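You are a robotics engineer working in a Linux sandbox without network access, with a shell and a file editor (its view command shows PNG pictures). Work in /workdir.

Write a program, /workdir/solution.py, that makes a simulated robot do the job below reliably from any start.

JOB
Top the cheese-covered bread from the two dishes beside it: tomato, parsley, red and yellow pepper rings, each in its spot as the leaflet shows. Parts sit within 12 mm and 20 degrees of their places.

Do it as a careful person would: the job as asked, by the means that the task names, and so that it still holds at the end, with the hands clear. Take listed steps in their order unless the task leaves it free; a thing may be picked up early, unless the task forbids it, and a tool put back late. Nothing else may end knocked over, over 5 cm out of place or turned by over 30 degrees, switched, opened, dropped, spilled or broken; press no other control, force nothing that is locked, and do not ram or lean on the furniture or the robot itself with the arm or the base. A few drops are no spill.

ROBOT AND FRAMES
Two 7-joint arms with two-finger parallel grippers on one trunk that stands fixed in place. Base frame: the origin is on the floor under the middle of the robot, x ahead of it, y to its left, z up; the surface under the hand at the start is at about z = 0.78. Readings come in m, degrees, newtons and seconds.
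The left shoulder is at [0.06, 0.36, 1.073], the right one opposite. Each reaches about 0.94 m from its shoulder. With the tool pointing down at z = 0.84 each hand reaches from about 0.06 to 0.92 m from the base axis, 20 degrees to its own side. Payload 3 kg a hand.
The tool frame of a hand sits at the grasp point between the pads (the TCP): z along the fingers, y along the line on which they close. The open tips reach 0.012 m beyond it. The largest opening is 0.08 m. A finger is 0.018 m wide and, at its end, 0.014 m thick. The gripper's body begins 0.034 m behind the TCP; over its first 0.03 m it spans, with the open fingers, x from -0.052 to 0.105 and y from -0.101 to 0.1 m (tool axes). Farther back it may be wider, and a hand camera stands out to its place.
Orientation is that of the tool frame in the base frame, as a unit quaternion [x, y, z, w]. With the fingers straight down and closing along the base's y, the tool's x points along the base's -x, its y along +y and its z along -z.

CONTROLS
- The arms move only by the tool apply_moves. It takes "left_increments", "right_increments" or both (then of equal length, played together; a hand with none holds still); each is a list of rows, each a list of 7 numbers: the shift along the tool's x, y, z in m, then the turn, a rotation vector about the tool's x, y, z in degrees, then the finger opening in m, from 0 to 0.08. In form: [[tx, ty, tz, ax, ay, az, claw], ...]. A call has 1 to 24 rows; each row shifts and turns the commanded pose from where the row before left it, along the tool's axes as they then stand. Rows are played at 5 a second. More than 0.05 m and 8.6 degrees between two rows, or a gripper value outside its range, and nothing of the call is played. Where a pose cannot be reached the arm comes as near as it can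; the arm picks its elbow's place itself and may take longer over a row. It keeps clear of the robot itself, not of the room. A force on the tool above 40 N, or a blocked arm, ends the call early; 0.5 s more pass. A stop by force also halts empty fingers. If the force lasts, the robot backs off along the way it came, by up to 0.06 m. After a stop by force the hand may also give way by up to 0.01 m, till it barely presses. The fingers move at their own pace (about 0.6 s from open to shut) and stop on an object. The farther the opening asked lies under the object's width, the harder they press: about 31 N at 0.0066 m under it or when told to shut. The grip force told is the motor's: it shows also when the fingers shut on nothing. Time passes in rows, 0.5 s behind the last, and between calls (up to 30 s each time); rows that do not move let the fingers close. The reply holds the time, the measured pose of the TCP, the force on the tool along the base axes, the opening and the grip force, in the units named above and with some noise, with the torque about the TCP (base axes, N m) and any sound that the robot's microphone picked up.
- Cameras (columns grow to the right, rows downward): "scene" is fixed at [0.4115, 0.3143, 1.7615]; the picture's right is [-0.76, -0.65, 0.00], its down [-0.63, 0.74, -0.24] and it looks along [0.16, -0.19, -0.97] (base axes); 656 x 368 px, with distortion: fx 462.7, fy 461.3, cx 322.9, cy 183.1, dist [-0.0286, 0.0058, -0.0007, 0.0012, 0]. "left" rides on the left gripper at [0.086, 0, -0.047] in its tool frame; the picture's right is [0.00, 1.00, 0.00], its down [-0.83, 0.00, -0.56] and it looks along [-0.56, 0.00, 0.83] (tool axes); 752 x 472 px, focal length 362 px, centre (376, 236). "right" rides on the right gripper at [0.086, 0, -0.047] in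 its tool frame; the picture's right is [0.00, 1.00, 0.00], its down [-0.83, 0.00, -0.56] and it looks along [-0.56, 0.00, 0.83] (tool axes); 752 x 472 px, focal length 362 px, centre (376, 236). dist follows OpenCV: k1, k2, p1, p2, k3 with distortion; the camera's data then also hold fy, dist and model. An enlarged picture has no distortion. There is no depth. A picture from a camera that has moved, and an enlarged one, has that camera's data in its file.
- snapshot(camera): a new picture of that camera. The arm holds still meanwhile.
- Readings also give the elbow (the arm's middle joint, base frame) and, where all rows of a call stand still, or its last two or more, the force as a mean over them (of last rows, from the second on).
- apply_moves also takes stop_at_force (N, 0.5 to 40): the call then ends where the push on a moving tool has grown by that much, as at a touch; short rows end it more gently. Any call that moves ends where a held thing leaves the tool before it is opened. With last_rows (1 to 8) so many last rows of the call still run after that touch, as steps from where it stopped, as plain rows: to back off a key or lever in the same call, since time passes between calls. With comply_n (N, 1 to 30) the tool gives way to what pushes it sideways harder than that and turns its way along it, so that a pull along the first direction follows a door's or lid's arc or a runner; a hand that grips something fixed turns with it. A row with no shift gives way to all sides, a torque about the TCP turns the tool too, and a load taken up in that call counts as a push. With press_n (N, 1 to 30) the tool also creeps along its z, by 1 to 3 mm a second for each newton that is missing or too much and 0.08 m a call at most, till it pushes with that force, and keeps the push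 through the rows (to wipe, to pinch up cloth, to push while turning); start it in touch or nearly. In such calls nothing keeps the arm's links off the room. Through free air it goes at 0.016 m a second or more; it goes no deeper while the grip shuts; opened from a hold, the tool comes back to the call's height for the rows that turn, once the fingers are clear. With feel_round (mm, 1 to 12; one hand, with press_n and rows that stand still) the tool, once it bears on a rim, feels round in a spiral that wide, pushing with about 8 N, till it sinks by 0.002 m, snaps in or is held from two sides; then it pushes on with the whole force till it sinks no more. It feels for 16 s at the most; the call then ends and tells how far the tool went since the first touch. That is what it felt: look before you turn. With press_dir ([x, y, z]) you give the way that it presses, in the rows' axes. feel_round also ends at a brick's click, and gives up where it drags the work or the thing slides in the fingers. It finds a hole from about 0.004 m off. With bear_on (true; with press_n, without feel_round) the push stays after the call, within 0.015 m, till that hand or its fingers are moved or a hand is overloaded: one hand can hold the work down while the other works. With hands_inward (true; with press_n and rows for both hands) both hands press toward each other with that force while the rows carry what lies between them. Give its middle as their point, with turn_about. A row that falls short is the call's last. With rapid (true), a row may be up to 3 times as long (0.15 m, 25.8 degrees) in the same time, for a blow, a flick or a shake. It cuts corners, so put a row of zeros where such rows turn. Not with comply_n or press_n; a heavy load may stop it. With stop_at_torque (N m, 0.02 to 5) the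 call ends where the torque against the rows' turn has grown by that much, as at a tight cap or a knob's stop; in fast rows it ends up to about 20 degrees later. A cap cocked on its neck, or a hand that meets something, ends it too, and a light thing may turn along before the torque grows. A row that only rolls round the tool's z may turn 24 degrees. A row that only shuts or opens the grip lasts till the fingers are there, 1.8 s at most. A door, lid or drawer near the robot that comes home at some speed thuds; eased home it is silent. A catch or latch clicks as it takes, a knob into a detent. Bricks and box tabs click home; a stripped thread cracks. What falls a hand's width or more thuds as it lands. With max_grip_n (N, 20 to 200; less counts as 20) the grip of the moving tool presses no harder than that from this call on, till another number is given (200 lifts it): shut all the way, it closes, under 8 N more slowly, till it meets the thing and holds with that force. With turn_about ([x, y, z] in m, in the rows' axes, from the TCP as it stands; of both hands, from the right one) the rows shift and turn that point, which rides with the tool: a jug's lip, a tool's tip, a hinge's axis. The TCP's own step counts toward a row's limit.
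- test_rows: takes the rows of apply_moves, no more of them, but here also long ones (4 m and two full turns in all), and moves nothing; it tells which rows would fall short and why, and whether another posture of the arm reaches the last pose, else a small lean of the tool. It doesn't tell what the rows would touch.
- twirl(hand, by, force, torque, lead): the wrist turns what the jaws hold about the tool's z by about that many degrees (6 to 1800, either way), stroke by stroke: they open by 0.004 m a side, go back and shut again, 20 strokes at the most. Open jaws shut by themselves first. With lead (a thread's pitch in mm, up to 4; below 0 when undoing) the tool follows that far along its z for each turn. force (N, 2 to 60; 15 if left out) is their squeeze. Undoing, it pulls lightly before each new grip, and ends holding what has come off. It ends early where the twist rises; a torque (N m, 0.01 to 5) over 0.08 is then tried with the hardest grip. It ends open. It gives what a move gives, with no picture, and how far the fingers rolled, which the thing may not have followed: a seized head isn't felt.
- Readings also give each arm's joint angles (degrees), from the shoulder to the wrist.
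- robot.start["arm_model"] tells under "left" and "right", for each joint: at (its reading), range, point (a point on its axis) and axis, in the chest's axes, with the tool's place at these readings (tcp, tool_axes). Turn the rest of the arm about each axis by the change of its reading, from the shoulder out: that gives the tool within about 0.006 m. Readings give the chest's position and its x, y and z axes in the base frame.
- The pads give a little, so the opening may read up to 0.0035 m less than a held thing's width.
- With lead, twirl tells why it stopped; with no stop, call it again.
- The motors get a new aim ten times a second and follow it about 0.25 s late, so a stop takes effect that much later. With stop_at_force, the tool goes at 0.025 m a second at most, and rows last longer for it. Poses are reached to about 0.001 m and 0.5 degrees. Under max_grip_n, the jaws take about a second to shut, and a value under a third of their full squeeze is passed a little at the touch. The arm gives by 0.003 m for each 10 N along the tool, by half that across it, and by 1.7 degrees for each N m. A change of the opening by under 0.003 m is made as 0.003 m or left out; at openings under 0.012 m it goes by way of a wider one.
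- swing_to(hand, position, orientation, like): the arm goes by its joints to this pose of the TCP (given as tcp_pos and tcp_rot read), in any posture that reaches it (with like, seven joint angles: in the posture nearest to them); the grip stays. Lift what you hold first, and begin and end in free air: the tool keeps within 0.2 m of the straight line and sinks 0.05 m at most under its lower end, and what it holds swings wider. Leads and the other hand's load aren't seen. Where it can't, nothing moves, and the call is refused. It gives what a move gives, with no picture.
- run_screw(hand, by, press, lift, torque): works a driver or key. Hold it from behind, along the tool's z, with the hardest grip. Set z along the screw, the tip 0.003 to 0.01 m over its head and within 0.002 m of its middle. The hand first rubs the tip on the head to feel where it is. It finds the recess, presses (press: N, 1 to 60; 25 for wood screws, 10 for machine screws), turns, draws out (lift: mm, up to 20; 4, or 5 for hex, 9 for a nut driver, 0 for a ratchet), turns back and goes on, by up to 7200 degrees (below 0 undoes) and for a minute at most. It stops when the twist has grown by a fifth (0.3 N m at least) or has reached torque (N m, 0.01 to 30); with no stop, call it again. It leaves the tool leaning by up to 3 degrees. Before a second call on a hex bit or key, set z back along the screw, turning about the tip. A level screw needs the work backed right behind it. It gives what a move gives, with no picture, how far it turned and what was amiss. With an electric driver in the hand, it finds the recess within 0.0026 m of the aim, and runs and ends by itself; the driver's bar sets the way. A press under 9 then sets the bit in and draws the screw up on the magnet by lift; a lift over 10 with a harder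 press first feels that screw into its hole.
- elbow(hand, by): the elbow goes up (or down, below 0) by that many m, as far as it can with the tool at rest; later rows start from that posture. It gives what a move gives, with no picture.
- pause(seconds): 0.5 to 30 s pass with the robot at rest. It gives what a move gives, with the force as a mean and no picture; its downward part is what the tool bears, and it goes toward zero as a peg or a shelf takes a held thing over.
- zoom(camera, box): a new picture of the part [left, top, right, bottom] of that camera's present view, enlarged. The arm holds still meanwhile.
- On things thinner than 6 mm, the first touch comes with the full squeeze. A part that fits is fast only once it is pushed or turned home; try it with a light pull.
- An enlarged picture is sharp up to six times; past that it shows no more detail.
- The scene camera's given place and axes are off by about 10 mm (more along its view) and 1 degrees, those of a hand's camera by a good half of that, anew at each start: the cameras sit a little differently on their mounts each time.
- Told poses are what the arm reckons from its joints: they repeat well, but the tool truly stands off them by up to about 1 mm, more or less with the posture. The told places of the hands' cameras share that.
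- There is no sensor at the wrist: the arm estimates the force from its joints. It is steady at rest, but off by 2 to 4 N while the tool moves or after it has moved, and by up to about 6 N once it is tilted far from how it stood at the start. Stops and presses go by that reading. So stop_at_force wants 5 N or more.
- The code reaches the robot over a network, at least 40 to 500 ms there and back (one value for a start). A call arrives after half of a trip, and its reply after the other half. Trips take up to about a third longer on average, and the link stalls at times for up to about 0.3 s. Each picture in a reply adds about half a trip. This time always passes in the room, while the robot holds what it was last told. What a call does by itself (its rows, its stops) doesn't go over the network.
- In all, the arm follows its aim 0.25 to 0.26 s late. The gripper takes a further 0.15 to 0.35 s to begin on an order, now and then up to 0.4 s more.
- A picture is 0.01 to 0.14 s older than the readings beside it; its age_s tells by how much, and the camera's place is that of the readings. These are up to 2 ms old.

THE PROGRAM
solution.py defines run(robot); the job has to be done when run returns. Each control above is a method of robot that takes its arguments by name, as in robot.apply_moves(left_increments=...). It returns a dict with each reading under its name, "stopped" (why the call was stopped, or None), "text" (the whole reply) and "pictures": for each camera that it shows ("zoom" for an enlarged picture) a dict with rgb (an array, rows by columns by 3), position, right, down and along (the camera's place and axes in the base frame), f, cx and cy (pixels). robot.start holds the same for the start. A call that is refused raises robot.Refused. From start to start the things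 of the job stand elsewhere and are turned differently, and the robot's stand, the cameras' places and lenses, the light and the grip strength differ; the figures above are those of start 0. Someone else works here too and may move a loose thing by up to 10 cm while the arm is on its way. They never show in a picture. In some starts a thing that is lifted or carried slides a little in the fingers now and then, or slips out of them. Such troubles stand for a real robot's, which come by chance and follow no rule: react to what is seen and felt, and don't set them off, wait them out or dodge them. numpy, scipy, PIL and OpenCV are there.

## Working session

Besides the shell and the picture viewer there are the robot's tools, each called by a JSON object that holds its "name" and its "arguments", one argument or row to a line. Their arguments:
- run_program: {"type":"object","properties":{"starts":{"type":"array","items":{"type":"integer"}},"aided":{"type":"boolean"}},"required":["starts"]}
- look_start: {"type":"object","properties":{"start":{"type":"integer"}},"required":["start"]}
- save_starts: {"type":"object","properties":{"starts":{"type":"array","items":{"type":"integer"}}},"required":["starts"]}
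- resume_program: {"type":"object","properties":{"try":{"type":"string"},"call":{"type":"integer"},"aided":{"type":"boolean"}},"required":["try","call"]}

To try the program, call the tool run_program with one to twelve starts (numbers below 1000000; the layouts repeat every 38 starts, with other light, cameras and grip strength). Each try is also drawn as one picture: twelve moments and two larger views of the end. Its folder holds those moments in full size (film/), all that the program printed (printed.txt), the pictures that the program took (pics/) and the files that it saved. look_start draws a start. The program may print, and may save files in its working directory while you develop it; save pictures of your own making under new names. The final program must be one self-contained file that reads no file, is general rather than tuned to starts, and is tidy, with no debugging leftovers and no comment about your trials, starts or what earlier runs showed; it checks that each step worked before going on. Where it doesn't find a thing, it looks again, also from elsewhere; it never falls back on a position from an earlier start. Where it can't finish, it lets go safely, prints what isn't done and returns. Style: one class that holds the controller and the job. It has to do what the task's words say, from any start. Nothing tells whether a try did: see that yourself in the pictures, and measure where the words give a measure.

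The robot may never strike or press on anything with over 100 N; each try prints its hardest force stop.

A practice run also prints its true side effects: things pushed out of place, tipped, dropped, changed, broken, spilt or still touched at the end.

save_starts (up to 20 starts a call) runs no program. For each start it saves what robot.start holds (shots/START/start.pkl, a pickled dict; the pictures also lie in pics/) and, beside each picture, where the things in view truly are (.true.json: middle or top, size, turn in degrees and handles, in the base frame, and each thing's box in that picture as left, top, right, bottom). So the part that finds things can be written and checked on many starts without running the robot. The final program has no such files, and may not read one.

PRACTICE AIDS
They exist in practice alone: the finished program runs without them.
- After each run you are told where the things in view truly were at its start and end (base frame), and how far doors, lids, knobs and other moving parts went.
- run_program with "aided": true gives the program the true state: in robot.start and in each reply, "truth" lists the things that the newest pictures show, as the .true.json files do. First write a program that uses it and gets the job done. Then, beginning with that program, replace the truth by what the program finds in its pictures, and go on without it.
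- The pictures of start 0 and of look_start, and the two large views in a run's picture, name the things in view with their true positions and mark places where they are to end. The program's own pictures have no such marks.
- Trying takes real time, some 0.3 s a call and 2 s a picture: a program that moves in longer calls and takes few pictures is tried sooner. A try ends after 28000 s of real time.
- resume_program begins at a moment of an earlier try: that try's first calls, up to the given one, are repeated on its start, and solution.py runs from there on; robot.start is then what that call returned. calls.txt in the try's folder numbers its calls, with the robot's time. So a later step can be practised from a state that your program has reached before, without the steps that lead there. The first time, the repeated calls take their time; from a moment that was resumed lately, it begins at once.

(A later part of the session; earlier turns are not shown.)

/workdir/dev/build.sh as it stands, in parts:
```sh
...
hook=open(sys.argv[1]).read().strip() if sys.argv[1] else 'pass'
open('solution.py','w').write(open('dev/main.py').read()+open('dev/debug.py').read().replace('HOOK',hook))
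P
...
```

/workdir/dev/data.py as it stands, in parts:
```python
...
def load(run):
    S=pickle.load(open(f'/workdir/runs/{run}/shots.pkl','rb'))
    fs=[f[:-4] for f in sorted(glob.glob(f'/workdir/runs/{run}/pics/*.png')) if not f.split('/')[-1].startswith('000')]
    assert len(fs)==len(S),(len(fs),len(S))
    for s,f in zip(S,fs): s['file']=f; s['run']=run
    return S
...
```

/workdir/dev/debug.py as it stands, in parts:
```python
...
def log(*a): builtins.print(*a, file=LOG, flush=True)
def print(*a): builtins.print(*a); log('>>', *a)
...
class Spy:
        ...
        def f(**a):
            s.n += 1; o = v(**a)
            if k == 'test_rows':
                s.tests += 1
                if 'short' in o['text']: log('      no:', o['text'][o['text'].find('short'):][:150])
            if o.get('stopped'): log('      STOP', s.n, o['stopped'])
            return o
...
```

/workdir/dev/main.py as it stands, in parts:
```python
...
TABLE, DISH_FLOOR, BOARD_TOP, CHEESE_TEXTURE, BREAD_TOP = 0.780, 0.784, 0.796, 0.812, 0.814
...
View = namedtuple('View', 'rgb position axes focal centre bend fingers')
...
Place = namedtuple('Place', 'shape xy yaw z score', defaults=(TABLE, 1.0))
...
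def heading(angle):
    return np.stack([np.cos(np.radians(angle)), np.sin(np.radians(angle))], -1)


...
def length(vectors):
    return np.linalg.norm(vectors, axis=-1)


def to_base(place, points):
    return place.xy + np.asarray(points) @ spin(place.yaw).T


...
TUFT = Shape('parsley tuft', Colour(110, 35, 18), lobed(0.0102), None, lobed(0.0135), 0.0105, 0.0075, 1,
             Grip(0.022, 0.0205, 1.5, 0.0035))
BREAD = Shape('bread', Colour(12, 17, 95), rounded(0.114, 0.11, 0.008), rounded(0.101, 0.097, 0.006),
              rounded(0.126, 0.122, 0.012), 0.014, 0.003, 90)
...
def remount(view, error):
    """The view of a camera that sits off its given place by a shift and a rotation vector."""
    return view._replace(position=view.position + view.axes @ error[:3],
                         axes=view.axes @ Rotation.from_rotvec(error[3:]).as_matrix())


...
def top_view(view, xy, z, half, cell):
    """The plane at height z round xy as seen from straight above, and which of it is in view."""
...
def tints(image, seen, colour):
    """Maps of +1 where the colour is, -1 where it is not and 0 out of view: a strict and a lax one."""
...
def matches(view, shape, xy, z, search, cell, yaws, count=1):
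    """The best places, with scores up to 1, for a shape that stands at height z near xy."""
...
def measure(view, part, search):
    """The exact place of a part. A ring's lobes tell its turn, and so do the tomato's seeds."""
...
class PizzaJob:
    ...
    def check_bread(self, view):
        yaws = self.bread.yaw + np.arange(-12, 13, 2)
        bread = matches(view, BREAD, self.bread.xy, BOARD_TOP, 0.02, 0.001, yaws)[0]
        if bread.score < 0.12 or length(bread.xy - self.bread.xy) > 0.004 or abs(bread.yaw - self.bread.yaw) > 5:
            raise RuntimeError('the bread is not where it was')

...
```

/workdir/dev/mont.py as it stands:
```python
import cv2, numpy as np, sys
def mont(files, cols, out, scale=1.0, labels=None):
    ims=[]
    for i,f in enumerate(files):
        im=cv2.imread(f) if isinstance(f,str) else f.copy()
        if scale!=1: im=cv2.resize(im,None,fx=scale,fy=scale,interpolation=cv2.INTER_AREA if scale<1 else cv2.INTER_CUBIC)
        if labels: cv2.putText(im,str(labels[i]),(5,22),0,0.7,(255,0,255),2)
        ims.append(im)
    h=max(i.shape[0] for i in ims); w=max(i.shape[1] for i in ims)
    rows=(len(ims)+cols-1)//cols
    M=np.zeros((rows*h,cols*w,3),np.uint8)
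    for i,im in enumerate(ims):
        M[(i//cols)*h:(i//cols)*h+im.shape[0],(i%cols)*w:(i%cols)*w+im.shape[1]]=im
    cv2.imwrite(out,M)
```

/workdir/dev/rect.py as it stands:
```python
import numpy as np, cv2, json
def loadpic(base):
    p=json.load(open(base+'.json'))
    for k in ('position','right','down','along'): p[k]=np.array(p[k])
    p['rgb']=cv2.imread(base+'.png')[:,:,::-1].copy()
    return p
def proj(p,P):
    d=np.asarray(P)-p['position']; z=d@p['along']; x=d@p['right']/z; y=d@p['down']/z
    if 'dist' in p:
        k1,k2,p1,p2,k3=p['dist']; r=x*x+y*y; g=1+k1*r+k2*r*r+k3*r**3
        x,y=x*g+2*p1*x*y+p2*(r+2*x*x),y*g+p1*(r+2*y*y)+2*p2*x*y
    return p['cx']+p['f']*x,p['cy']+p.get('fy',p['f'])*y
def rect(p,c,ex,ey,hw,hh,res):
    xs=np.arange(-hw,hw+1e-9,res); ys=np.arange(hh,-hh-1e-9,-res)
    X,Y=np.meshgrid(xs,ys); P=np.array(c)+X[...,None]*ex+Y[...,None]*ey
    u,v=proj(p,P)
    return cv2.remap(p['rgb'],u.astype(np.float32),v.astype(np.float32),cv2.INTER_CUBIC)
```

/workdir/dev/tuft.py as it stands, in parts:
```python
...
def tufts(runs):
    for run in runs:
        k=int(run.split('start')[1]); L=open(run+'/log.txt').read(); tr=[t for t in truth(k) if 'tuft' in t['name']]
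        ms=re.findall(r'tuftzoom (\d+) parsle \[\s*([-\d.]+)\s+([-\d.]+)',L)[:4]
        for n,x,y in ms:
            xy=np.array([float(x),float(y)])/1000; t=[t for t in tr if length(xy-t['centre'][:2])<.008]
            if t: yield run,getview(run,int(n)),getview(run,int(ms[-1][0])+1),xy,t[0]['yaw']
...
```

```bash
cd /workdir; for s in 2 6 19; do echo == $s; grep -n -B14 -A14 "Looking again" runs/022_start$s/log.txt | cut -c1-170 | grep -v "ask\|down" | head -60; done
```

```text
== 2
112-     saw 152 parsle [617.9 -69. ] y226 z0.814 s0.79 diff [1.2 1.2] 0
113-parsley tuft (0.04, 0) call 152 t 200.9
114-   take 0.8 [  0.401  -0.338   0.799 -45.      0.   ] put 2.4 [  0.553  -0.136   0.829 -44.      0.   ] shift [6. 0.] tests 19 | was parsle [ 401.3 -337.9] y0 z0.784 
115-     saw 155 parsle [ 399.7 -337.5] y0 z0.784 s0.84 diff [-1.6  0.4] 0
120-     saw 163 parsle [ 551.9 -134.4] y226 z0.838 s0.73 diff [0.4 1.6] 0
121-     load F 4.9 [0. 0. 1.]
124:>> Looking again: the bread is not where it was
125-survey call 169 t 225.9 left
126-   view 172 [  0.569  -0.097   1.086 -21.277  10.016]
127-   view 176 [ 0.741  0.051  1.029 -3.093 -0.108]
128-   view 180 [  0.417  -0.28    1.015 -40.908   9.915]
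129-     bread [ 584.  -103.3] y226 z0.796 s0.49 [0. 0.] 0
130-     board [ 584.  -105.3] y45 z0.780 s0.58 [1.4 1.4] 0
131-     leafle [ 628.6 -273.4] y225 z0.780 s0.69 [ 90.1 151. ] 0
132-     dish [784.4  48.5] y45 z0.780 s0.78 [-248.7   36.5] 0
133-     dish [ 414.4 -279.2] y42 z0.780 s0.80 [244.3   2.3] -4
134-     parsle [551.8 -73.1] y0 z0.814 s0.83 [  1.  -44.2] 0
135-     tomato [ 585.2 -102.9] y-14 z0.814 s0.85 [-1.1  0.6] 0
136-     green  [722.2  35.6] y56 z0.784 s0.85 [-195.9    1.2] -50
137-     red pe [ 539.9 -105.2] y108 z0.814 s0.79 [ 32.3 -30.1] 2
138-     parsle [ 402.4 -337.3] y0 z0.784 s0.87 [294.1  34.5] 0
--
142-     yellow [582.4 -56.6] y108 z0.814 s0.76 [-32.2 -33.8] 2
143-     red pe [ 631.9 -103.3] y108 z0.814 s0.80 [-33.6  34.2] 2
144-     green  [845.9  60.1] y4 z0.784 s0.83 [-300.1   72.3] 18
145-parsley tuft (0.04, 0) call 181 t 237.7
146-   take 0.8 [  0.402  -0.337   0.799 -45.      0.   ] put 2.4 [  0.552  -0.136   0.829 -44.5     0.   ] shift [6. 0.] tests 23 | was parsle [ 402.4 -337.3] y0 z0.784 
147-     saw 184 parsle [ 401.2 -336.9] y0 z0.784 s0.84 diff [-1.2  0.4] 0
152-     saw 192 parsle [ 552.6 -134. ] y226 z0.837 s0.74 diff [0.8 1.2] 0
153-     load F 2.8 [0. 0. 1.]
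156:>> Looking again: the bread is not where it was
157-survey call 198 t 264.2 left
158-   view 201 [  0.576  -0.089   1.085 -61.288  10.213]
159-   view 205 [  0.753   0.078   1.03  -43.539  -0.255]
160-   view 209 [  0.415  -0.282   1.013 -80.915  10.304]
161-     bread [ 584.7 -102.6] y226 z0.796 s0.49 [0. 0.] 0
162-     board [ 584.7 -102.6] y48 z0.780 s0.60 [0. 0.] 2
163-     leafle [ 630.3 -271.1] y225 z0.780 s0.69 [ 89.6 149.9] -1
164-     dish [784.4  48.5] y45 z0.780 s0.80 [-247.4   38.6] -1
165-     dish [ 416.4 -279.2] y39 z0.780 s0.82 [243.9   1.6] -7
166-     parsle [552.3 -72.9] y0 z0.814 s0.85 [  1.1 -44. ] 0
167-     yellow [583.  -56.4] y104 z0.814 s0.84 [-32.1 -33.3] -2
168-     tomato [ 585.3 -102.6] y-14 z0.814 s0.86 [-0.5  0.4] 0
169-     parsle [617.3 -69.1] y0 z0.814 s0.81 [-46.7   0.2] 0
170-     green  [722.2  35.6] y56 z0.784 s0.85 [-194.9    3. ] -50
== 6
111-     saw 152 parsle [ 582.9 -106. ] y224 z0.814 s0.79 diff [0.8 0.4] 0
112-parsley tuft (0.04, 0) call 152 t 226.8
113-   take 1.3 [  0.354  -0.363   0.799 -45.      0.   ] put 2.4 [  0.516  -0.17    0.829 -46.      0.   ] shift [6. 0.] tests 19 | was parsle [ 354.5 -363.1] y0 z0.784 
114-     saw 155 parsle [ 354.1 -363.5] y0 z0.784 s0.83 diff [-0.4 -0.4] 0
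119-     saw 163 parsle [ 517.  -169.8] y224 z0.837 s0.75 diff [ 0.8 -0.4] 0
120-     load F 2.5 [0. 0. 1.]
123:>> Looking again: the bread is not where it was
124-survey call 169 t 255.2 left
125-   view 172 [  0.535  -0.131   1.085 -25.651  10.022]
126-   view 176 [ 0.681  0.019  1.028 -7.567 -0.129]
127-   view 180 [  0.375  -0.307   1.015 -44.496  10.123]
128-     bread [ 549.  -138.4] y224 z0.796 s0.49 [0. 0.] 0
129-     board [ 549.  -138.4] y45 z0.780 s0.58 [0. 0.] 0
130-     leafle [ 573.3 -328.2] y219 z0.780 s0.76 [115.7 152.4] -6
131-     dish [724.8  11.3] y48 z0.780 s0.78 [-230.3   16.5] 4
132-     dish [ 373.1 -306.7] y36 z0.780 s0.76 [243.4  -3.2] -8
133-     parsle [ 517.2 -105.6] y0 z0.814 s0.83 [ -0.3 -45.6] 0
134-     tomato [ 549.8 -137.7] y-16 z0.814 s0.85 [-1.1  0.1] 0
135-     green  [664.5  -3.2] y64 z0.784 s0.86 [-177.2  -15.5] -40
136-     parsle [ 354.2 -364.5] y0 z0.784 s0.87 [297.5  24.7] 0
137-     yellow [551.3 -92. ] y104 z0.814 s0.81 [-34.2 -31.5] 0
--
141-     yellow [ 548.9 -184.5] y104 z0.814 s0.81 [32.4 32.8] 0
142-     red pe [ 595.7 -139.7] y104 z0.814 s0.81 [-32.4  33.7] 0
143-     green  [787.7  26.9] y12 z0.784 s0.83 [-286.1   49.4] 28
144-parsley tuft (0.04, 0) call 181 t 268.7
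145-   take 1.5 [  0.354  -0.365   0.799 -45.      0.   ] put 2.4 [  0.516  -0.171   0.829 -45.5     0.   ] shift [6. 0.] tests 23 | was parsle [ 354.2 -364.5] y0 z0.784 
146-     saw 184 parsle [ 353.8 -364.5] y0 z0.784 s0.83 diff [-0.4  0. ] 0
151-     saw 192 parsle [ 516.7 -170.1] y224 z0.837 s0.76 diff [0.8 0. ] 0
152-     load F 2.5 [0. 0. 1.]
155:>> Looking again: the bread is not where it was
156-survey call 198 t 298.7 left
157-   view 201 [  0.541  -0.123   1.086 -65.242   9.805]
158-   view 205 [  0.697   0.043   1.03  -48.007   0.14 ]
159-   view 209 [  0.373  -0.309   1.014 -84.869  10.075]
160-     bread [ 549.  -137.7] y224 z0.796 s0.49 [0. 0.] 0
161-     board [ 549.  -137.7] y45 z0.780 s0.59 [0. 0.] 1
162-     leafle [ 577.3 -322.2] y219 z0.780 s0.73 [107.9 152.4] -5
163-     dish [724.8  13.3] y48 z0.780 s0.77 [-231.4   13.6] 4
164-     dish [ 373.1 -304.7] y36 z0.780 s0.83 [242.5  -2. ] -8
165-     parsle [ 517.1 -105.5] y0 z0.814 s0.85 [  0.5 -45.3] 0
166-     tomato [ 549.7 -137.6] y-16 z0.814 s0.86 [-0.6  0.4] 0
167-     yellow [551.1 -92.2] y100 z0.814 s0.82 [-33.1 -31.2] -4
168-     parsle [ 583.7 -106.8] y0 z0.814 s0.82 [-46.4   1.9] 0
169-     green  [664.1  -3.3] y64 z0.784 s0.85 [-176.2  -16.7] -40
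== 19
107-     saw 148 parsle [616.8  -0.5] y224 z0.814 s0.83 diff [0. 0.] 0
108-parsley tuft (0.04, 0) call 148 t 206.5
109-   take 1.7 [ 0.475 -0.183  0.799 -0.     0.   ] put 3.2 [  0.551  -0.065   0.829 -45.5     0.   ] shift [6. 0.] tests 19 | was parsle [ 475.5 -182.8] y0 z0.784 s0.87
110-     saw 151 parsle [ 475.1 -182.8] y0 z0.784 s0.86 diff [-0.4  0. ] 0
117-     saw 161 parsle [551.  -65.3] y224 z0.838 s0.80 diff [ 0.  -0.4] 0
118-     load F 5.2 [0. 0. 1.]
121:>> Looking again: the bread is not where it was
122-survey call 167 t 232.2 left
123-   view 170 [  0.57   -0.028   1.084 -17.088  10.207]
124-   view 174 [0.742 0.153 1.028 4.356 0.339]
125-   view 178 [  0.409  -0.19    1.014 -37.845   9.578]
126-     bread [584.  -32.1] y225 z0.796 s0.50 [0. 0.] 0
127-     board [584.  -32.1] y45 z0.780 s0.60 [0. 0.] 0
128-     leafle [ 576.3 -194.5] y225 z0.780 s0.72 [120.3 109.4] 0
129-     dish [784.3 156.5] y57 z0.780 s0.79 [-275.     8.3] 12
130-     dish [ 407.5 -188.4] y39 z0.780 s0.76 [235.3 -14.3] -6
131-     parsle [553.1  -0.6] y0 z0.814 s0.86 [ -0.5 -44.1] 0
132-     tomato [583.9 -32.1] y-16 z0.814 s0.86 [ 0.1 -0.1] -1
133-     green  [725.7 133. ] y72 z0.784 s0.85 [-217.   -16.6] -33
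134-     red pe [538.4 -32.1] y108 z0.814 s0.77 [ 32.2 -32.3] 3
135-     yellow [584.3 -78. ] y104 z0.814 s0.83 [32.2 32.6] -1
--
139-     red pe [632. -33.] y104 z0.814 s0.80 [-33.3  34.6] -1
140-     green  [843.6 179.4] y20 z0.784 s0.84 [-333.1   34. ] 35
141-     yellow [583.4  15. ] y104 z0.814 s0.56 [-32.8 -33.8] -1
142-parsley tuft (0.04, 0) call 179 t 244.8
143-   take 2.3 [ 0.476 -0.182  0.799  0.     0.   ] put 2.5 [  0.551  -0.065   0.829 -45.      0.   ] shift [ 6. -0.] tests 23 | was parsle [ 475.9 -182.1] y0 z0.784 s0.
144-     saw 182 parsle [ 475.5 -182.1] y0 z0.784 s0.85 diff [-0.4  0. ] 0
149-     saw 190 parsle [549.6 -64.4] y225 z0.838 s0.78 diff [-1.2  0.4] 0
150-     load F 2.2 [0. 0. 1.]
153:>> Looking again: the bread is not where it was
154-survey call 196 t 270.4 left
155-   view 199 [  0.575  -0.018   1.085 -56.566   9.957]
156-   view 203 [  0.749   0.182   1.03  -35.891   0.   ]
157-   view 207 [  0.409  -0.192   1.012 -77.616   9.95 ]
158-     bread [584.  -32.8] y224 z0.796 s0.51 [0. 0.] 0
159-     board [584.  -32.8] y45 z0.780 s0.60 [0. 0.] 0
160-     leafle [ 572.3 -199.9] y225 z0.780 s0.73 [125.5 111. ] 0
161-     dish [784.3 156.5] y57 z0.780 s0.79 [-275.6    5.4] 12
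162-     dish [ 407.5 -188.4] y39 z0.780 s0.82 [234.9 -12.7] -6
163-     parsle [553.2  -1.2] y0 z0.814 s0.85 [ -0.2 -44.1] 0
164-     tomato [584.3 -32.7] y-15 z0.814 s0.87 [-0.3  0.2] 0
165-     yellow [584.3  14.9] y104 z0.814 s0.83 [-33.7 -33.8] 0
166-     parsle [618.4  -0.6] y0 z0.814 s0.85 [-47.1   1.2] 0
167-     green  [726.4 131.9] y72 z0.784 s0.86 [-217.   -17.6] -32
```

```bash
cd /workdir; sed -n 1,30p runs/022_start2/calls.txt; ls runs/022_start2/pics | grep png | tr '\n' ' '; cat dev/data.py; cat dev/tuft.py
```

```text
1 1.4 s apply_moves
2 1.5 s test_rows
3 5.2 s apply_moves
4 6.6 s apply_moves
5 6.7 s test_rows
6 9.9 s apply_moves
7 10.0 s snapshot
8 10.3 s test_rows
9 15.6 s apply_moves
10 17.4 s apply_moves
11 17.4 s snapshot
12 18.7 s test_rows
13 20.1 s apply_moves
14 20.4 s snapshot
15 20.5 s test_rows
16 23.7 s apply_moves
17 23.8 s snapshot
18 23.9 s test_rows
19 28.3 s apply_moves
20 28.3 s snapshot
21 28.5 s test_rows
22 31.0 s apply_moves
23 31.1 s snapshot
24 31.4 s test_rows
25 32.8 s apply_moves
26 32.9 s snapshot
27 34.2 s zoom
28 34.9 s test_rows
29 37.2 s apply_moves
30 37.3 s snapshot
000_left.png 000_right.png 000_scene.png 008_scene.png 013_left.png 016_left.png 020_left.png 023_left.png 027_left.png 030_left.png 031_zoom.png 035_left.png 036_zoom.png 039_left.png 040_zoom.png 044_left.png 052_left.png 058_left.png 061_left.png 071_left.png 077_left.png 082_left.png 090_left.png 096_left.png 099_left.png 107_left.png 112_left.png 116_left.png 123_left.png 128_left.png 132_left.png 139_left.png 144_left.png 148_left.png 157_left.png 162_left.png 166_left.png 172_left.png 178_left.png 181_left.png 190_left.png 200_left.png 201_zoom.png 205_left.png 206_zoom.png 209_left.png 210_zoom.png 213_left.png 222_left.png 232_left.png 233_zoom.png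 237_left.png 238_zoom.png 241_left.png 242_zoom.png 245_left.png 252_left.png 257_left.png 260_left.png 261_zoom.png import pickle, glob, numpy as np, sys
sys.path.insert(0,'/workdir/dev')
from rect import *
from mont import mont
RUNS=['010_start0']+[f'019_start{k}' for k in (3,5,8,12,19,23)]
def load(run):
    S=pickle.load(open(f'/workdir/runs/{run}/shots.pkl','rb'))
    fs=[f[:-4] for f in sorted(glob.glob(f'/workdir/runs/{run}/pics/*.png')) if not f.split('/')[-1].startswith('000')]
    assert len(fs)==len(S),(len(fs),len(S))
    for s,f in zip(S,fs): s['file']=f; s['run']=run
    return S
def pic(s): return loadpic(s['file'])
def T(s,name): return [t for t in s['truth'] if name in t['name']]
import sys,re,json,pickle,glob; sys.path.insert(0,'dev')
from main import *
from mont import mont
from rect import loadpic
def getview(run,n,cam='left'):
    mounts,whites=pickle.load(open(f'{run}/cams.pkl','rb'))
    f=glob.glob(f'{run}/pics/{n:03d}_*.png')[0][:-4]; p=loadpic(f)
    v=View((p['rgb']/whites[cam]).astype(np.float32),p['position'],np.array([p[a] for a in('right','down','along')]).T,np.array([p['f']]*2),np.array([p['cx'],p['cy']]),0,.32)
    return remount(v,mounts[cam])
def truth(k):
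    out=[]
    for c in('scene','left','right'): out+=json.load(open(f'shots/{k%38}/pics/000_{c}.true.json'))['things']
    return out
def tufts(runs):
    for run in runs:
        k=int(run.split('start')[1]); L=open(run+'/log.txt').read(); tr=[t for t in truth(k) if 'tuft' in t['name']]
        ms=re.findall(r'tuftzoom (\d+) parsle \[\s*([-\d.]+)\s+([-\d.]+)',L)[:4]
        for n,x,y in ms:
            xy=np.array([float(x),float(y)])/1000; t=[t for t in tr if length(xy-t['centre'][:2])<.008]
            if t: yield run,getview(run,int(n)),getview(run,int(ms[-1][0])+1),xy,t[0]['yaw']
if __name__=='__main__':
    ims=[]
    for run,v,v2,xy,yaw in tufts(sys.argv[1:]):
        p=measure(v,Place(TUFT,xy,0,DISH_FLOOR),.005)
        im,_=top_view(v,p.xy,DISH_FLOOR+.008,120,.00013)
        im=cv2.warpAffine(im,cv2.getRotationMatrix2D((120,120),yaw,1),(241,241))[::-1]
        ims.append(np.clip(im*1.5,0,255).astype(np.uint8)[...,::-1].copy()); print(run,yaw,((v.position[:2]-xy)@spin(yaw)/(v.position[2]-.79)).round(2),v.focal[0],v2.focal[0])
    mont(ims,4,'dev/a.png',1.5)
```

```bash
cd /workdir; cat > dev/rv.py <<'E'
import sys,re,json,pickle,glob; sys.path.insert(0,'/workdir/dev')
from main import *
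from mont import mont
from rect import loadpic
def picmap(run):
    calls=[int(l.split()[0]) for l in open(f'{run}/calls.txt') if l.split()[-1] in('snapshot','zoom')]
    fs=[f[:-4] for f in sorted(glob.glob(f'{run}/pics/*.png'),key=lambda f:int(f.split('/')[-1].split('_')[0])) if not f.split('/')[-1].startswith('000')]
    assert len(fs)==len(calls),(len(fs),len(calls))
    return dict(zip(calls,fs))
def getview(run,n,cam='left'):
    mounts,whites=pickle.load(open(f'{run}/cams.pkl','rb'))
    p=loadpic(picmap(run)[n])
    v=View((p['rgb']/whites[cam]).astype(np.float32),p['position'],np.array([p[a] for a in('right','down','along')]).T,np.array([p['f']]*2),np.array([p['cx'],p['cy']]),0,.32)
    return remount(v,mounts[cam])
def bgr(im,g=1): return np.clip(im*g,0,255).astype(np.uint8)[...,::-1].copy()
def truth(k):
    out=[]
    for c in('scene','left','right'): out+=json.load(open(f'/workdir/shots/{k%38}/pics/000_{c}.true.json'))['things']
    return out
def carries(run):
    """(call of the carry view, bread place)"""
    L=open(run+'/log.txt').read().split('\n'); bread=None; out=[]
    for i,l in enumerate(L):
        m=re.match(r'\s+bread \[\s*([-\d.]+)\s+([-\d.]+)\s*\] y([-\d]+)',l)
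        if m: bread=Place(BREAD,np.array([float(m[1]),float(m[2])])/1000,float(m[3]),BOARD_TOP)
        if 'load F' in l: out.append((int(L[i-1].split()[1]),bread))
    return out
E
cat > dev/t9.py <<'E'
from rv import *
ims=[]
for k in (2,6,19,1,9,12):
    run=f'runs/022_start{k}'
    for n,b in carries(run):
        v=getview(run,n)
        r=matches(v,BREAD,b.xy,BOARD_TOP,.02,.001,b.yaw+np.arange(-12,13,2))[0]
        print(k,n,'%.2f'%r.score,((r.xy-b.xy)*1000).round(),r.yaw-b.yaw)
        if k==2 and n>120: ims.append(bgr(v.rgb))
mont(ims,2,'dev/a.png',.8)
E
python dev/t9.py
```

```text
2 44 0.39 [1. 0.] 2.0
2 60 0.26 [2. 0.] 0.0
2 75 0.22 [1. 2.] 2.0
2 89 0.18 [ 1. -2.] 2.0
2 103 0.18 [1. 1.] -2.0
2 117 0.19 [-1.  0.] -2.0
2 133 0.25 [1. 0.] 0.0
2 147 0.24 [1. 0.] 0.0
2 163 0.17 [12. 15.] 0.0
2 192 0.17 [13. 15.] 0.0
2 219 0.18 [1. 2.] 2.0
6 45 0.45 [0. 0.] 2.0
6 59 0.37 [1. 0.] 0.0
6 73 0.21 [-1. -1.] 0.0
6 87 0.26 [ 1. -1.] 2.0
6 101 0.26 [1. 1.] 0.0
6 117 0.28 [0. 1.] 0.0
6 133 0.32 [1. 0.] 0.0
6 147 0.31 [0. 1.] 0.0
6 163 0.19 [20. 20.] -4.0
6 192 0.19 [20. 20.] -4.0
6 221 0.22 [0. 0.] 0.0
19 45 0.44 [ 0. -1.] 0.0
19 59 0.36 [1. 0.] 0.0
19 73 0.23 [-1. -1.] 0.0
19 87 0.29 [0. 0.] 2.0
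19 101 0.27 [0. 1.] 0.0
19 115 0.33 [-1. -1.] 2.0
19 129 0.20 [ 0. -1.] 2.0
19 143 0.33 [0. 0.] 0.0
19 161 0.21 [20. 20.] -4.0
19 190 0.22 [20. 20.] -2.0
19 219 0.20 [-1.  0.] 2.0
1 47 0.44 [-1.  0.] 0.0
1 61 0.33 [0. 0.] 2.0
1 76 0.21 [-1.  0.] 0.0
1 92 0.19 [-2.  1.] 2.0
1 106 0.25 [1. 1.] 0.0
1 120 0.27 [-1.  0.] 2.0
1 137 0.21 [ 0. -1.] 2.0
1 151 0.31 [0. 1.] 0.0
1 165 0.19 [-1.  1.] 2.0
9 45 0.49 [-1.  0.] 0.0
9 60 0.36 [0. 1.] 0.0
9 74 0.26 [-1. -1.] 0.0
9 88 0.25 [0. 0.] 0.0
9 102 0.24 [-1.  1.] 0.0
9 118 0.24 [-2.  0.] -2.0
9 132 0.32 [-1.  0.] 0.0
9 148 0.32 [-1.  0.] 0.0
9 162 0.22 [-1.  0.] 0.0
12 44 0.43 [0. 0.] 0.0
12 58 0.40 [2. 1.] 0.0
12 72 0.13 [-2.  0.] 4.0
12 86 0.30 [1. 0.] 0.0
12 100 0.29 [0. 2.] 0.0
12 114 0.29 [0. 0.] 0.0
12 130 0.22 [-1.  0.] 0.0
12 146 0.36 [-1.  1.] 0.0
12 164 0.22 [-1.  0.] 0.0
```

View /workdir/dev/a.png

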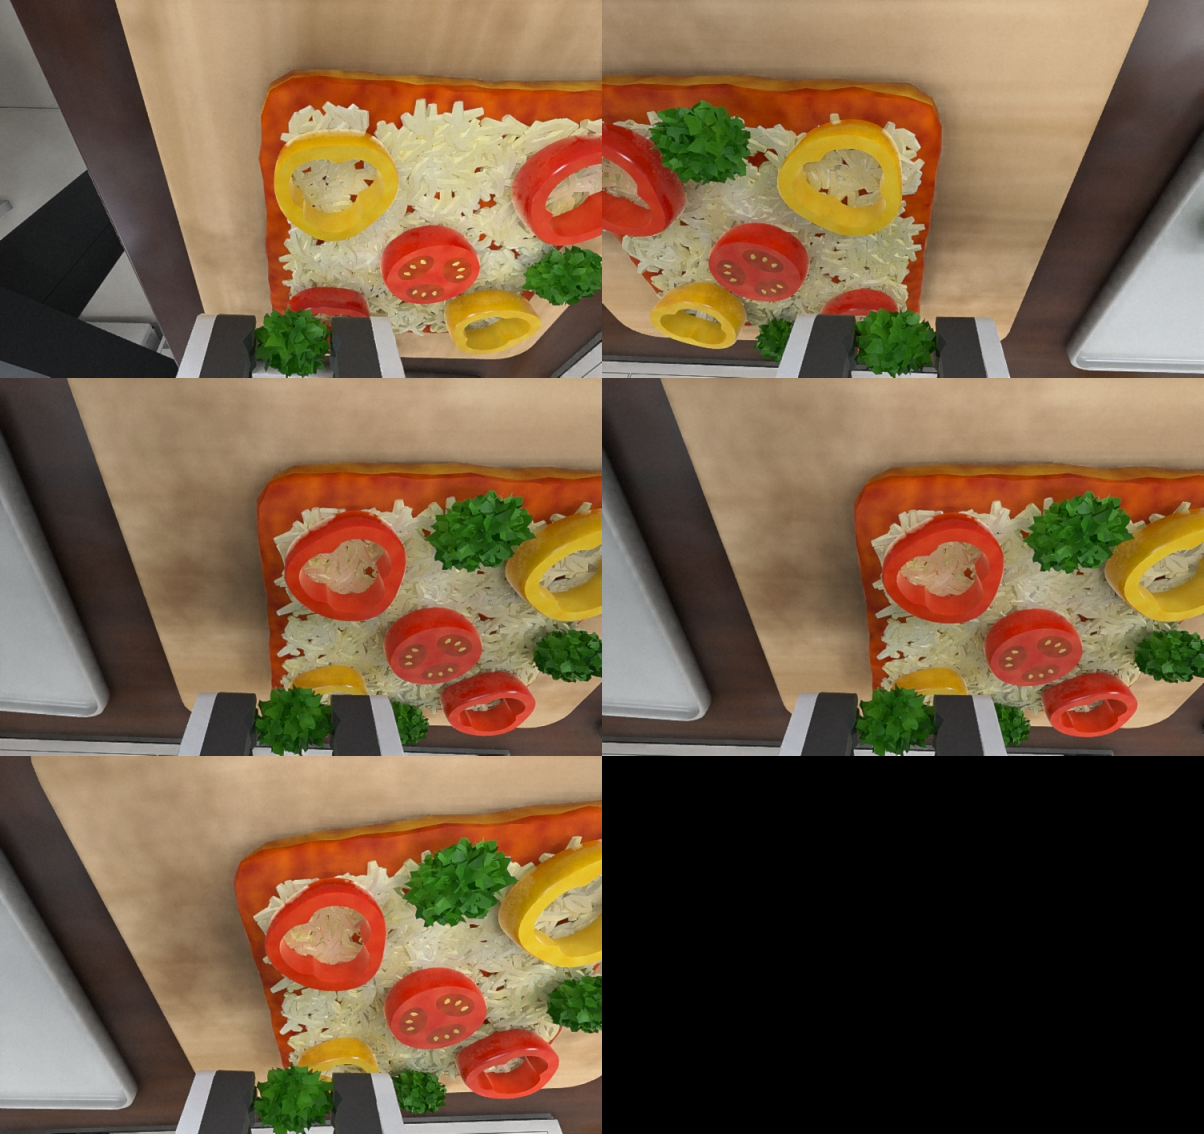

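```bash
cd /workdir; cat > dev/t10.py <<'E'
from rv import *
import time
def marks(view,xy,cell=.0005,half=110):
    image, seen = top_view(view, xy, CHEESE_TEXTURE, half, cell)
    grey = cv2.normalize(image[..., 1], None, 0, 255, cv2.NORM_MINMAX, cv2.CV_8U)
    points, looks = cv2.SIFT_create(contrastThreshold=0.02).detectAndCompute(grey, seen.astype(np.uint8))
    return xy + (cv2.KeyPoint_convert(points) - half) * cell, looks
for k in (2,6,19,1,9,12,3,4,5,23):
    run=f'runs/022_start{k}'; pm=picmap(run)
    zs=[n for n in pm if 'zoom' in pm[n]]
    out=[]
    for n,b in carries(run):
        v=getview(run,n); ref=getview(run,[z for z in zs[::3] if z<n][-1])
        (p,a),(q,c)=marks(ref,b.xy),marks(v,b.xy)
        found = [x for x, y in cv2.BFMatcher().knnMatch(a, c, k=2) if x.distance < 0.8 * y.distance]
        d=p[[m.queryIdx for m in found]]-q[[m.trainIdx for m in found]]
        g=length(d)<.003
        out.append('%d/%d(%.1f)'%(g.sum(),len(d),length(np.median(d[g],0))*1000))
    print(k,*out)
E
python dev/t10.py
```

```text
2 55/105(0.7) 25/45(0.4) 46/89(1.7) 32/80(0.7) 27/95(1.8) 8/46(2.0) 27/72(0.6) 24/69(1.3) 7/36(1.4) 20/63(0.9) 12/71(0.8)
6 74/98(0.3) 54/81(0.3) 12/54(1.6) 51/76(0.1) 23/65(0.6) 9/33(0.6) 36/70(0.2) 24/60(0.5) 10/40(0.4) 21/65(0.2) 23/74(0.3)
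19 48/79(0.9) 55/86(0.7) 15/52(1.7) 52/77(1.1) 26/67(1.2) 10/57(0.9) 23/65(1.0) 17/53(1.2) 6/36(1.3) 19/47(1.3) 18/70(1.5)
1 61/90(0.7) 40/71(0.6) 35/87(0.5) 37/67(0.7) 28/76(0.2) 12/52(1.1) 18/54(0.4) 25/65(0.4) 13/50(0.9)
9 90/146(0.8) 71/126(0.6) 23/97(1.4) 62/111(0.6) 40/98(1.1) 11/63(0.6) 35/94(0.9) 33/76(1.0) 13/60(1.1)
12 111/148(0.3) 104/135(0.5) 14/85(0.3) 49/101(0.6) 41/82(0.2) 10/86(0.5) 39/96(0.6) 30/72(0.0) 12/60(0.3)
3 70/101(0.7) 70/97(0.7) 107/135(1.1) 55/79(1.8) 21/55(0.2) 3/33(1.4) 25/63(0.9) 17/46(0.6) 16/50(1.7)
4 63/90(0.7) 59/88(0.4) 32/67(1.5) 70/94(0.9) 38/76(0.9) 15/56(1.2) 25/57(1.3) 24/65(0.6) 7/42(1.4)
5 73/103(1.0) 62/98(1.0) 23/79(1.2) 16/88(0.7) 55/92(0.6) 20/46(0.9) 28/72(1.1) 28/57(0.8) 16/36(1.2)
23 33/62(0.4) 4/55(1.0) 58/86(0.6) 62/84(0.4) 23/61(0.2) 4/54(0.5) 21/63(0.2) 7/35(1.2) 8/36(1.0)
```

```bash
cd /workdir; cat > dev/t11.py <<'E'
from rv import *
rng=np.random.default_rng(0)
data=[]
for k in (2,6,19,1,9,12,3,4,5,23):
    run=f'runs/022_start{k}'
    for n,b in carries(run): data.append((k,n,getview(run,n),b))
def F(v,b):
    r=matches(v,BREAD,b.xy,BOARD_TOP,.008,.001,b.yaw+np.arange(-8,9,2))[0]
    return r.score if length(r.xy-b.xy)<.0041 and abs(r.yaw-b.yaw)<5 else 0
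def E(v,b,w=.003,level=1):
    # per side: sauce inside the edge, none outside
    image,seen=top_view(v,b.xy,BOARD_TOP+BREAD.height,80,.001)
    sauce=list(tints(image,seen,BREAD.colour))[0]
    t=np.linspace(-.045,.045,31); out=[]
    for side in range(4):
        half=BREAD.outline.max(0)[side%2]
        pts=[to_base(b._replace(xy=np.zeros(2),yaw=b.yaw+90*side),np.c_[np.full(31,half+d),t]) for d in(-w,w)]
        i,o=[sauce[tuple(np.round(p/.001+80).astype(int).T[::-1])] for p in pts]
        ok=(i!=0)&(o!=0)
        if ok.sum()>=8: out.append(((i>0)&(o<0))[ok].mean())
    return out
if __name__=='__main__':
  for k,n,v,b in data[:45]: print(k,n,'%.2f'%F(v,b),np.round(E(v,b),2))
  for name,f in (('F',F),('Emin',lambda v,b:min(E(v,b),default=0)),('Emean',lambda v,b:np.mean(E(v,b) or [0]))):
    good=np.array([f(v,b) for k,n,v,b in data])
    bad=np.array([f(v,b._replace(xy=b.xy+heading(rng.uniform(0,360))*rng.uniform(.007,.06),yaw=b.yaw+rng.normal(0,5))) for k,n,v,b in data for _ in range(4)])
    print(name,np.percentile(good,[0,2,5,10,50]).round(2),np.percentile(bad,[50,80,90,95,99,100]).round(2))
E
python dev/t11.py
```

```text
2 44 0.39 [0.92 0.44 0.9 ]
2 60 0.26 [0.41 0.36 1.  ]
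2 75 0.22 [0.56 0.58]
2 89 0.18 [0.97 0.15]
2 103 0.18 [0.52 1.  ]
2 117 0.19 [0.91 1.   0.82]
2 133 0.25 [0.11 0.77 1.  ]
2 147 0.24 [0.38 0.86 1.  ]
2 163 0.17 [0.77 0.   0.54]
2 192 0.17 [0.81 0.   0.69]
2 219 0.18 [0.86 0.   0.78]
6 45 0.45 [0.79 0.65 0.81]
6 59 0.37 [1.   0.42 0.45 1.  ]
6 73 0.21 [0.59 0.55]
6 87 0.26 [0.9  0.19 0.48]
6 101 0.26 [0.89 0.61]
6 117 0.28 [0.92 0.97 0.63]
6 133 0.32 [0.13 0.9  1.  ]
6 147 0.31 [0.09 0.92 0.63]
6 163 0.18 [0.84 0.05 0.67]
6 192 0.18 [0.81 0.   0.71]
6 221 0.22 [0.8  0.28 0.77]
19 45 0.44 [0.65 0.71 0.68]
19 59 0.36 [0.92 0.35 0.24 1.  ]
19 73 0.23 [0.39 0.39]
19 87 0.29 [0.84 0.27 0.56 1.  ]
19 101 0.27 [1.   0.13]
19 115 0.33 [0.65 0.38 0.84]
19 129 0.20 [0.84 0.04 0.75]
19 143 0.33 [0.43 0.83 0.65]
19 161 0.19 [0.72 0.   0.55]
19 190 0.20 [0.44 0.05 0.71]
19 219 0.20 [0.44 0.   0.52]
1 47 0.44 [0.74 0.68 0.55]
1 61 0.33 [0.39 0.32 0.93]
1 76 0.21 [0.78 0.67 0.48]
1 92 0.19 [0.93 0.31 0.42]
1 106 0.25 [0.88 0.35]
1 120 0.27 [0.71 0.58 0.65]
1 137 0.21 [0.69 0.   0.96]
1 151 0.31 [0.53 0.88 0.63]
1 165 0.19 [0.8  0.   0.36]
9 45 0.49 [0.65 0.93 0.39]
9 60 0.36 [1.   0.06 0.27 1.  ]
9 74 0.26 [0.95 0.06]
F [0.13 0.17 0.18 0.19 0.26] [0.   0.   0.   0.   0.09 0.25]
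Emin [0.   0.   0.   0.02 0.32] [0.   0.   0.04 0.1  0.23 0.35]
Emean [0.32 0.37 0.4  0.44 0.63] [0.04 0.13 0.22 0.31 0.45 0.5 ]
```

```bash
cd /workdir; python - <<'E'
s=open('dev/main.py').read()
s=s.replace("""        yaws = self.bread.yaw + np.arange(-12, 13, 2)
        bread = matches(view, BREAD, self.bread.xy, BOARD_TOP, 0.02, 0.001, yaws)[0]
        if bread.score < 0.12 or length(bread.xy - self.bread.xy) > 0.004 or abs(bread.yaw - self.bread.yaw) > 5:""",
"""        yaws = self.bread.yaw + np.arange(-8, 9, 2)
        bread = matches(view, BREAD, self.bread.xy, BOARD_TOP, 0.008, 0.001, yaws)[0]
        if bread.score < 0.08 or length(bread.xy - self.bread.xy) > 0.0045 or abs(bread.yaw - self.bread.yaw) > 5:""")
open('dev/main.py','w').write(s)
t=open('dev/tuft.py').read()
i=t.index('def tufts')
open('dev/tuft.py','w').write('from rv import *\n'+t[i:])
E
python dev/tuft.py runs/021_start0 runs/021_start8; cat dev/hook_tuft.py; python -c "
import json
for t in json.load(open('shots/0/pics/000_scene.true.json'))['things']: print(t)
print({k:v for k,v in json.load(open('shots/0/pics/000_scene.true.json')).items() if k!='things'})"
```

```text
runs/021_start0 -85.0 [-0.03 -0.2 ] 2586.2 632.2
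runs/021_start0 -143.0 [-0.21 -0.17] 2667.0 632.2
runs/021_start0 -175.0 [ 0.37 -0.22] 3160.9 632.2
runs/021_start0 111.0 [ 0.45 -0.04] 3237.4 632.2
runs/021_start8 -44.0 [-0.06 -0.04] 2428.1 545.0
runs/021_start8 152.0 [ 0.42 -0.21] 3316.4 545.0
runs/021_start8 -102.0 [-0.36 -0.1 ] 2798.1 545.0
runs/021_start8 -134.0 [ 0.2  -0.25] 2924.1 545.0
    def find_dish(s, xy):
        dish, view = super().find_dish(xy)
        for t in matches(view, TUFT, dish.xy, DISH_FLOOR, 0.08, 0.001, [0], 4):
            if t.score > 0.7: s.close_up(view, t._replace(shape=t.shape._replace(halo=lobed(0.025)))); log('   tuftzoom', s.robot.n, fmt(t))
        return dish, view
{'name': 'red pepper ring', 'centre': [0.736, 0.318, 0.788], 'size': [0.032, 0.032, 0.009], 'yaw': -104.0, 'tilt': 0, 'foot_top_z': [0.784, 0.793], 'box': [198, 201, 215, 216]}
{'name': 'red pepper ring', 'centre': [0.785, 0.249, 0.788], 'size': [0.032, 0.032, 0.009], 'yaw': 142.0, 'tilt': 0, 'foot_top_z': [0.784, 0.793], 'box': [204, 164, 220, 179]}
{'name': 'yellow pepper ring', 'centre': [0.77, 0.2, 0.788], 'size': [0.032, 0.032, 0.009], 'yaw': 98.0, 'tilt': 0, 'foot_top_z': [0.784, 0.793], 'box': [226, 151, 241, 166]}
{'name': 'yellow pepper ring', 'centre': [0.719, 0.272, 0.788], 'size': [0.032, 0.032, 0.009], 'yaw': -33.0, 'tilt': 0, 'foot_top_z': [0.784, 0.793], 'box': [220, 191, 235, 206]}
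{'name': 'curly parsley tuft', 'centre': [0.395, -0.031, 0.791], 'size': [0.023, 0.02, 0.014], 'yaw': -85.0, 'tilt': 0, 'foot_top_z': [0.784, 0.798], 'box': [424, 181, 435, 191]}
{'name': 'curly parsley tuft', 'centre': [0.316, -0.104, 0.791], 'size': [0.023, 0.02, 0.014], 'yaw': -143.0, 'tilt': 0, 'foot_top_z': [0.784, 0.798], 'box': [473, 179, 483, 188]}
{'name': 'curly parsley tuft', 'centre': [0.449, -0.084, 0.791], 'size': [0.023, 0.02, 0.014], 'yaw': -175.0, 'tilt': 0, 'foot_top_z': [0.784, 0.798], 'box': [419, 149, 429, 158]}
{'name': 'curly parsley tuft', 'centre': [0.371, -0.155, 0.791], 'size': [0.023, 0.02, 0.014], 'yaw': 111.0, 'tilt': 0, 'foot_top_z': [0.784, 0.798], 'box': [466, 146, 476, 156]}
{'name': 'cherry tomato slice', 'centre': [0.409, -0.117, 0.788], 'size': [0.031, 0.031, 0.009], 'yaw': -156.0, 'tilt': 0, 'foot_top_z': [0.784, 0.793], 'box': [440, 147, 454, 161]}
{'name': 'pizza leaflet', 'centre': [0.674, -0.186, 0.913], 'size': [0.42, 0.193, 0.265], 'yaw': -134.0, 'tilt': 0, 'foot_top_z': [0.78, 1.045], 'box': [271, -10, 489, 111]}
{'name': 'cheese-covered bread', 'centre': [0.549, 0.073, 0.805], 'size': [0.117, 0.113, 0.018], 'yaw': -135.0, 'tilt': 0, 'foot_top_z': [0.796, 0.814], 'box': [317, 150, 374, 200]}
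{'name': 'small pizza board', 'centre': [0.549, 0.073, 0.788], 'size': [0.218, 0.188, 0.016], 'yaw': -135.0, 'tilt': 0, 'foot_top_z': [0.78, 0.796], 'box': [293, 134, 398, 221]}
{'name': 'green pepper ring', 'centre': [0.703, 0.22, 0.788], 'size': [0.032, 0.032, 0.009], 'yaw': -155.0, 'tilt': 0, 'foot_top_z': [0.784, 0.793], 'box': [241, 176, 256, 191]}
{'name': 'square pepper dish', 'centre': [0.754, 0.258, 0.785], 'size': [0.18, 0.19, 0.011], 'yaw': -108.0, 'tilt': 0, 'foot_top_z': [0.78, 0.791], 'box': [166, 131, 274, 239]}
{'name': 'square garnish dish', 'centre': [0.383, -0.094, 0.785], 'size': [0.18, 0.19, 0.011], 'yaw': -136.0, 'tilt': 0, 'foot_top_z': [0.78, 0.791], 'box': [406, 126, 497, 211]}
{'name': 'green pepper ring', 'centre': [0.804, 0.296, 0.788], 'size': [0.032, 0.032, 0.009], 'yaw': 154.0, 'tilt': 0, 'foot_top_z': [0.784, 0.793], 'box': [184, 174, 199, 190]}
{'time_s': 0.0}
```

View /workdir/dev/a.png

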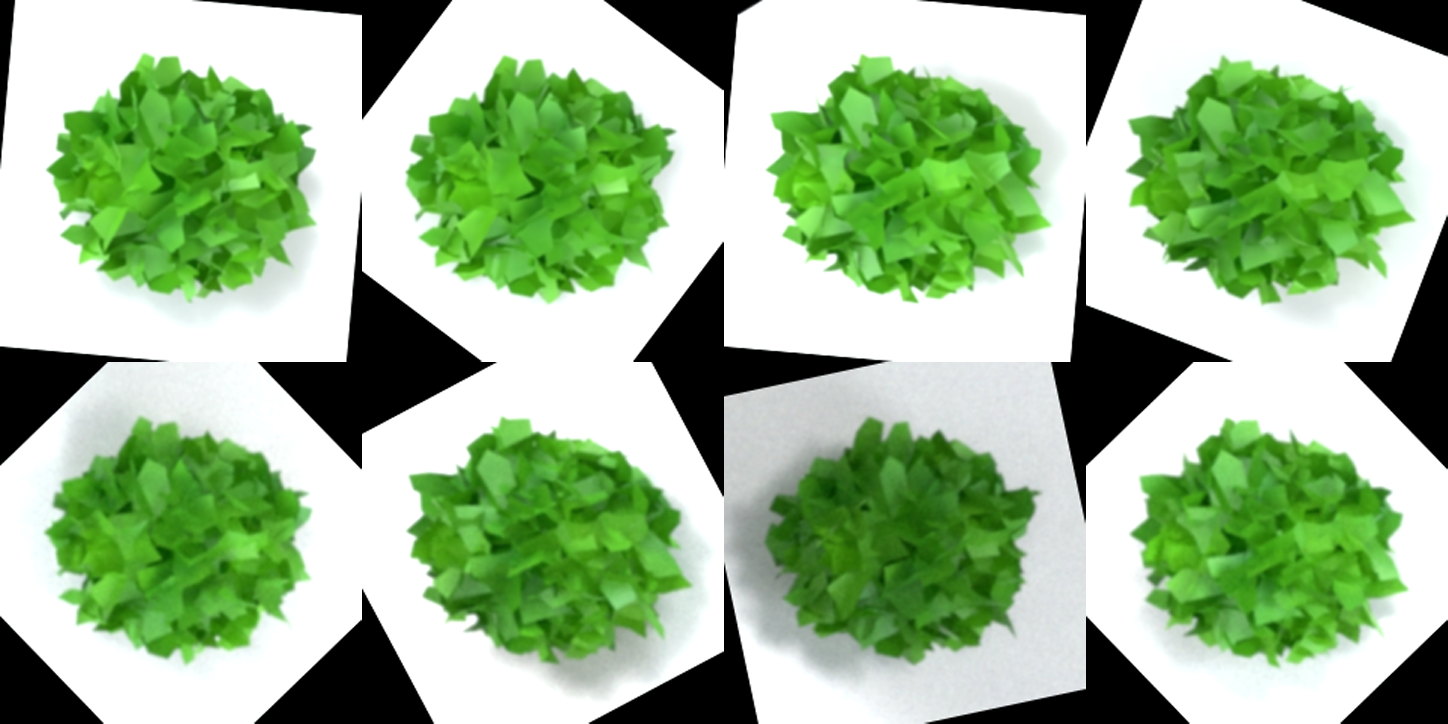

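```bash
cd /workdir; cat > dev/t12.py <<'E'
from tuft import *
def sig(v,xy,z,h=.007,n=72):
    image,seen=top_view(v,xy,z+h,75,.0002)
    m=(next(tints(image,seen,TUFT.colour))+1)/2
    c=np.array([75.,75.]); 
    mo=cv2.moments(m.astype(np.float32)); c=np.array([mo['m10'],mo['m01']])/mo['m00']
    pol=cv2.warpPolar(m.astype(np.float32),(70,360),tuple(c),70,cv2.INTER_LINEAR+cv2.WARP_FILL_OUTLIERS)
    r=pol.sum(1)*.2
    hue=cv2.cvtColor(image,cv2.COLOR_RGB2HSV)[...,0]
    hp=cv2.warpPolar(hue,(70,360),tuple(c),70,cv2.INTER_LINEAR)[:,20:44].mean(1)
    return r,hp
from scipy.ndimage import gaussian_filter1d as g1
D=[]
for run,v,v2,xy,yaw in tufts(sys.argv[1:]):
    p=measure(v,Place(TUFT,xy,0,DISH_FLOOR),.005)
    D.append([[np.roll(s,-int(yaw)) for s in sig(w,p.xy,DISH_FLOOR)] for w in (v,v2)])
D=np.array(D)  # n, view, kind, 360
def nz(a,s): a=g1(a,s,mode='wrap',axis=-1); a=a-a.mean(-1,keepdims=True); return a/np.linalg.norm(a,axis=-1,keepdims=True)
for kind in(0,1):
  for vi in(0,1):
    out=[]
    for i in range(len(D)):
        t=nz(np.delete(D[:,0,kind],i,0).mean(0),2); a=nz(D[i,vi,kind],2)
        c=np.array([a@np.roll(t,s) for s in range(-180,180)]); far=abs(np.arange(-180,180))>20
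        out.append('%d:%.2f/%.2f'%(c.argmax()-180,c[~far].max(),c[far].max()))
    print(kind,vi,*out)
print(D[:,0,0].mean(0)[::10].round(1))
E
python dev/t12.py runs/021_start0 runs/021_start8
```

```text
0 0 0:0.91/0.60 0:0.82/0.58 -1:0.91/0.73 1:0.87/0.67 1:0.90/0.65 -1:0.89/0.73 1:0.75/0.62 -1:0.93/0.64
0 1 0:0.88/0.63 1:0.80/0.65 -1:0.90/0.68 1:0.83/0.67 1:0.88/0.70 -1:0.79/0.72 0:0.79/0.65 -1:0.89/0.65
1 0 -2:0.83/0.54 -1:0.77/0.62 -3:0.73/0.47 0:0.67/0.35 3:0.86/0.60 0:0.73/0.42 5:0.66/0.56 -2:0.85/0.58
1 1 -4:0.82/0.60 -4:0.77/0.66 -5:0.77/0.57 3:0.85/0.54 0:0.80/0.62 -1:0.74/0.40 -1:0.69/0.64 -3:0.84/0.63
[10.8 11.9 11.7 10.7 10.6 10.5 10.2  9.9  9.5 10.2 11.  11.5 10.5 10.3
 10.3 11.8 11.9 11.3 11.6 11.2 10.1 11.1 11.3 10.5  9.9 10.1 10.2 10.3
 10.4 10.3 10.8 10.4 11.4 10.9 11.9 11.5]
```

```bash
cd /workdir; for r in runs/00[3-9]* runs/01[0-2]*; do echo $r $(ls $r/pics | grep zoom.png | tr '\n' ' '); done; cat dev/mont.py
```

```text
runs/003_start10 001_zoom.png
runs/003_start23 001_zoom.png
runs/004_start0 003_zoom.png 004_zoom.png 005_zoom.png 006_zoom.png 007_zoom.png 008_zoom.png 009_zoom.png 010_zoom.png 011_zoom.png 012_zoom.png 013_zoom.png 017_zoom.png
runs/005_start0 003_zoom.png 006_zoom.png 009_zoom.png 013_zoom.png 016_zoom.png 019_zoom.png 023_zoom.png 026_zoom.png 029_zoom.png 032_zoom.png 035_zoom.png
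runs/006_start23
runs/006_start8
runs/007_start0
runs/008_start0
runs/008_start7
runs/009_start0
runs/009_start13
runs/009_start14
runs/009_start7
runs/010_start0
runs/011_start0
runs/012_start0
import cv2, numpy as np, sys
def mont(files, cols, out, scale=1.0, labels=None):
    ims=[]
    for i,f in enumerate(files):
        im=cv2.imread(f) if isinstance(f,str) else f.copy()
        if scale!=1: im=cv2.resize(im,None,fx=scale,fy=scale,interpolation=cv2.INTER_AREA if scale<1 else cv2.INTER_CUBIC)
        if labels: cv2.putText(im,str(labels[i]),(5,22),0,0.7,(255,0,255),2)
        ims.append(im)
    h=max(i.shape[0] for i in ims); w=max(i.shape[1] for i in ims)
    rows=(len(ims)+cols-1)//cols
    M=np.zeros((rows*h,cols*w,3),np.uint8)
    for i,im in enumerate(ims):
        M[(i//cols)*h:(i//cols)*h+im.shape[0],(i%cols)*w:(i%cols)*w+im.shape[1]]=im
    cv2.imwrite(out,M)
```

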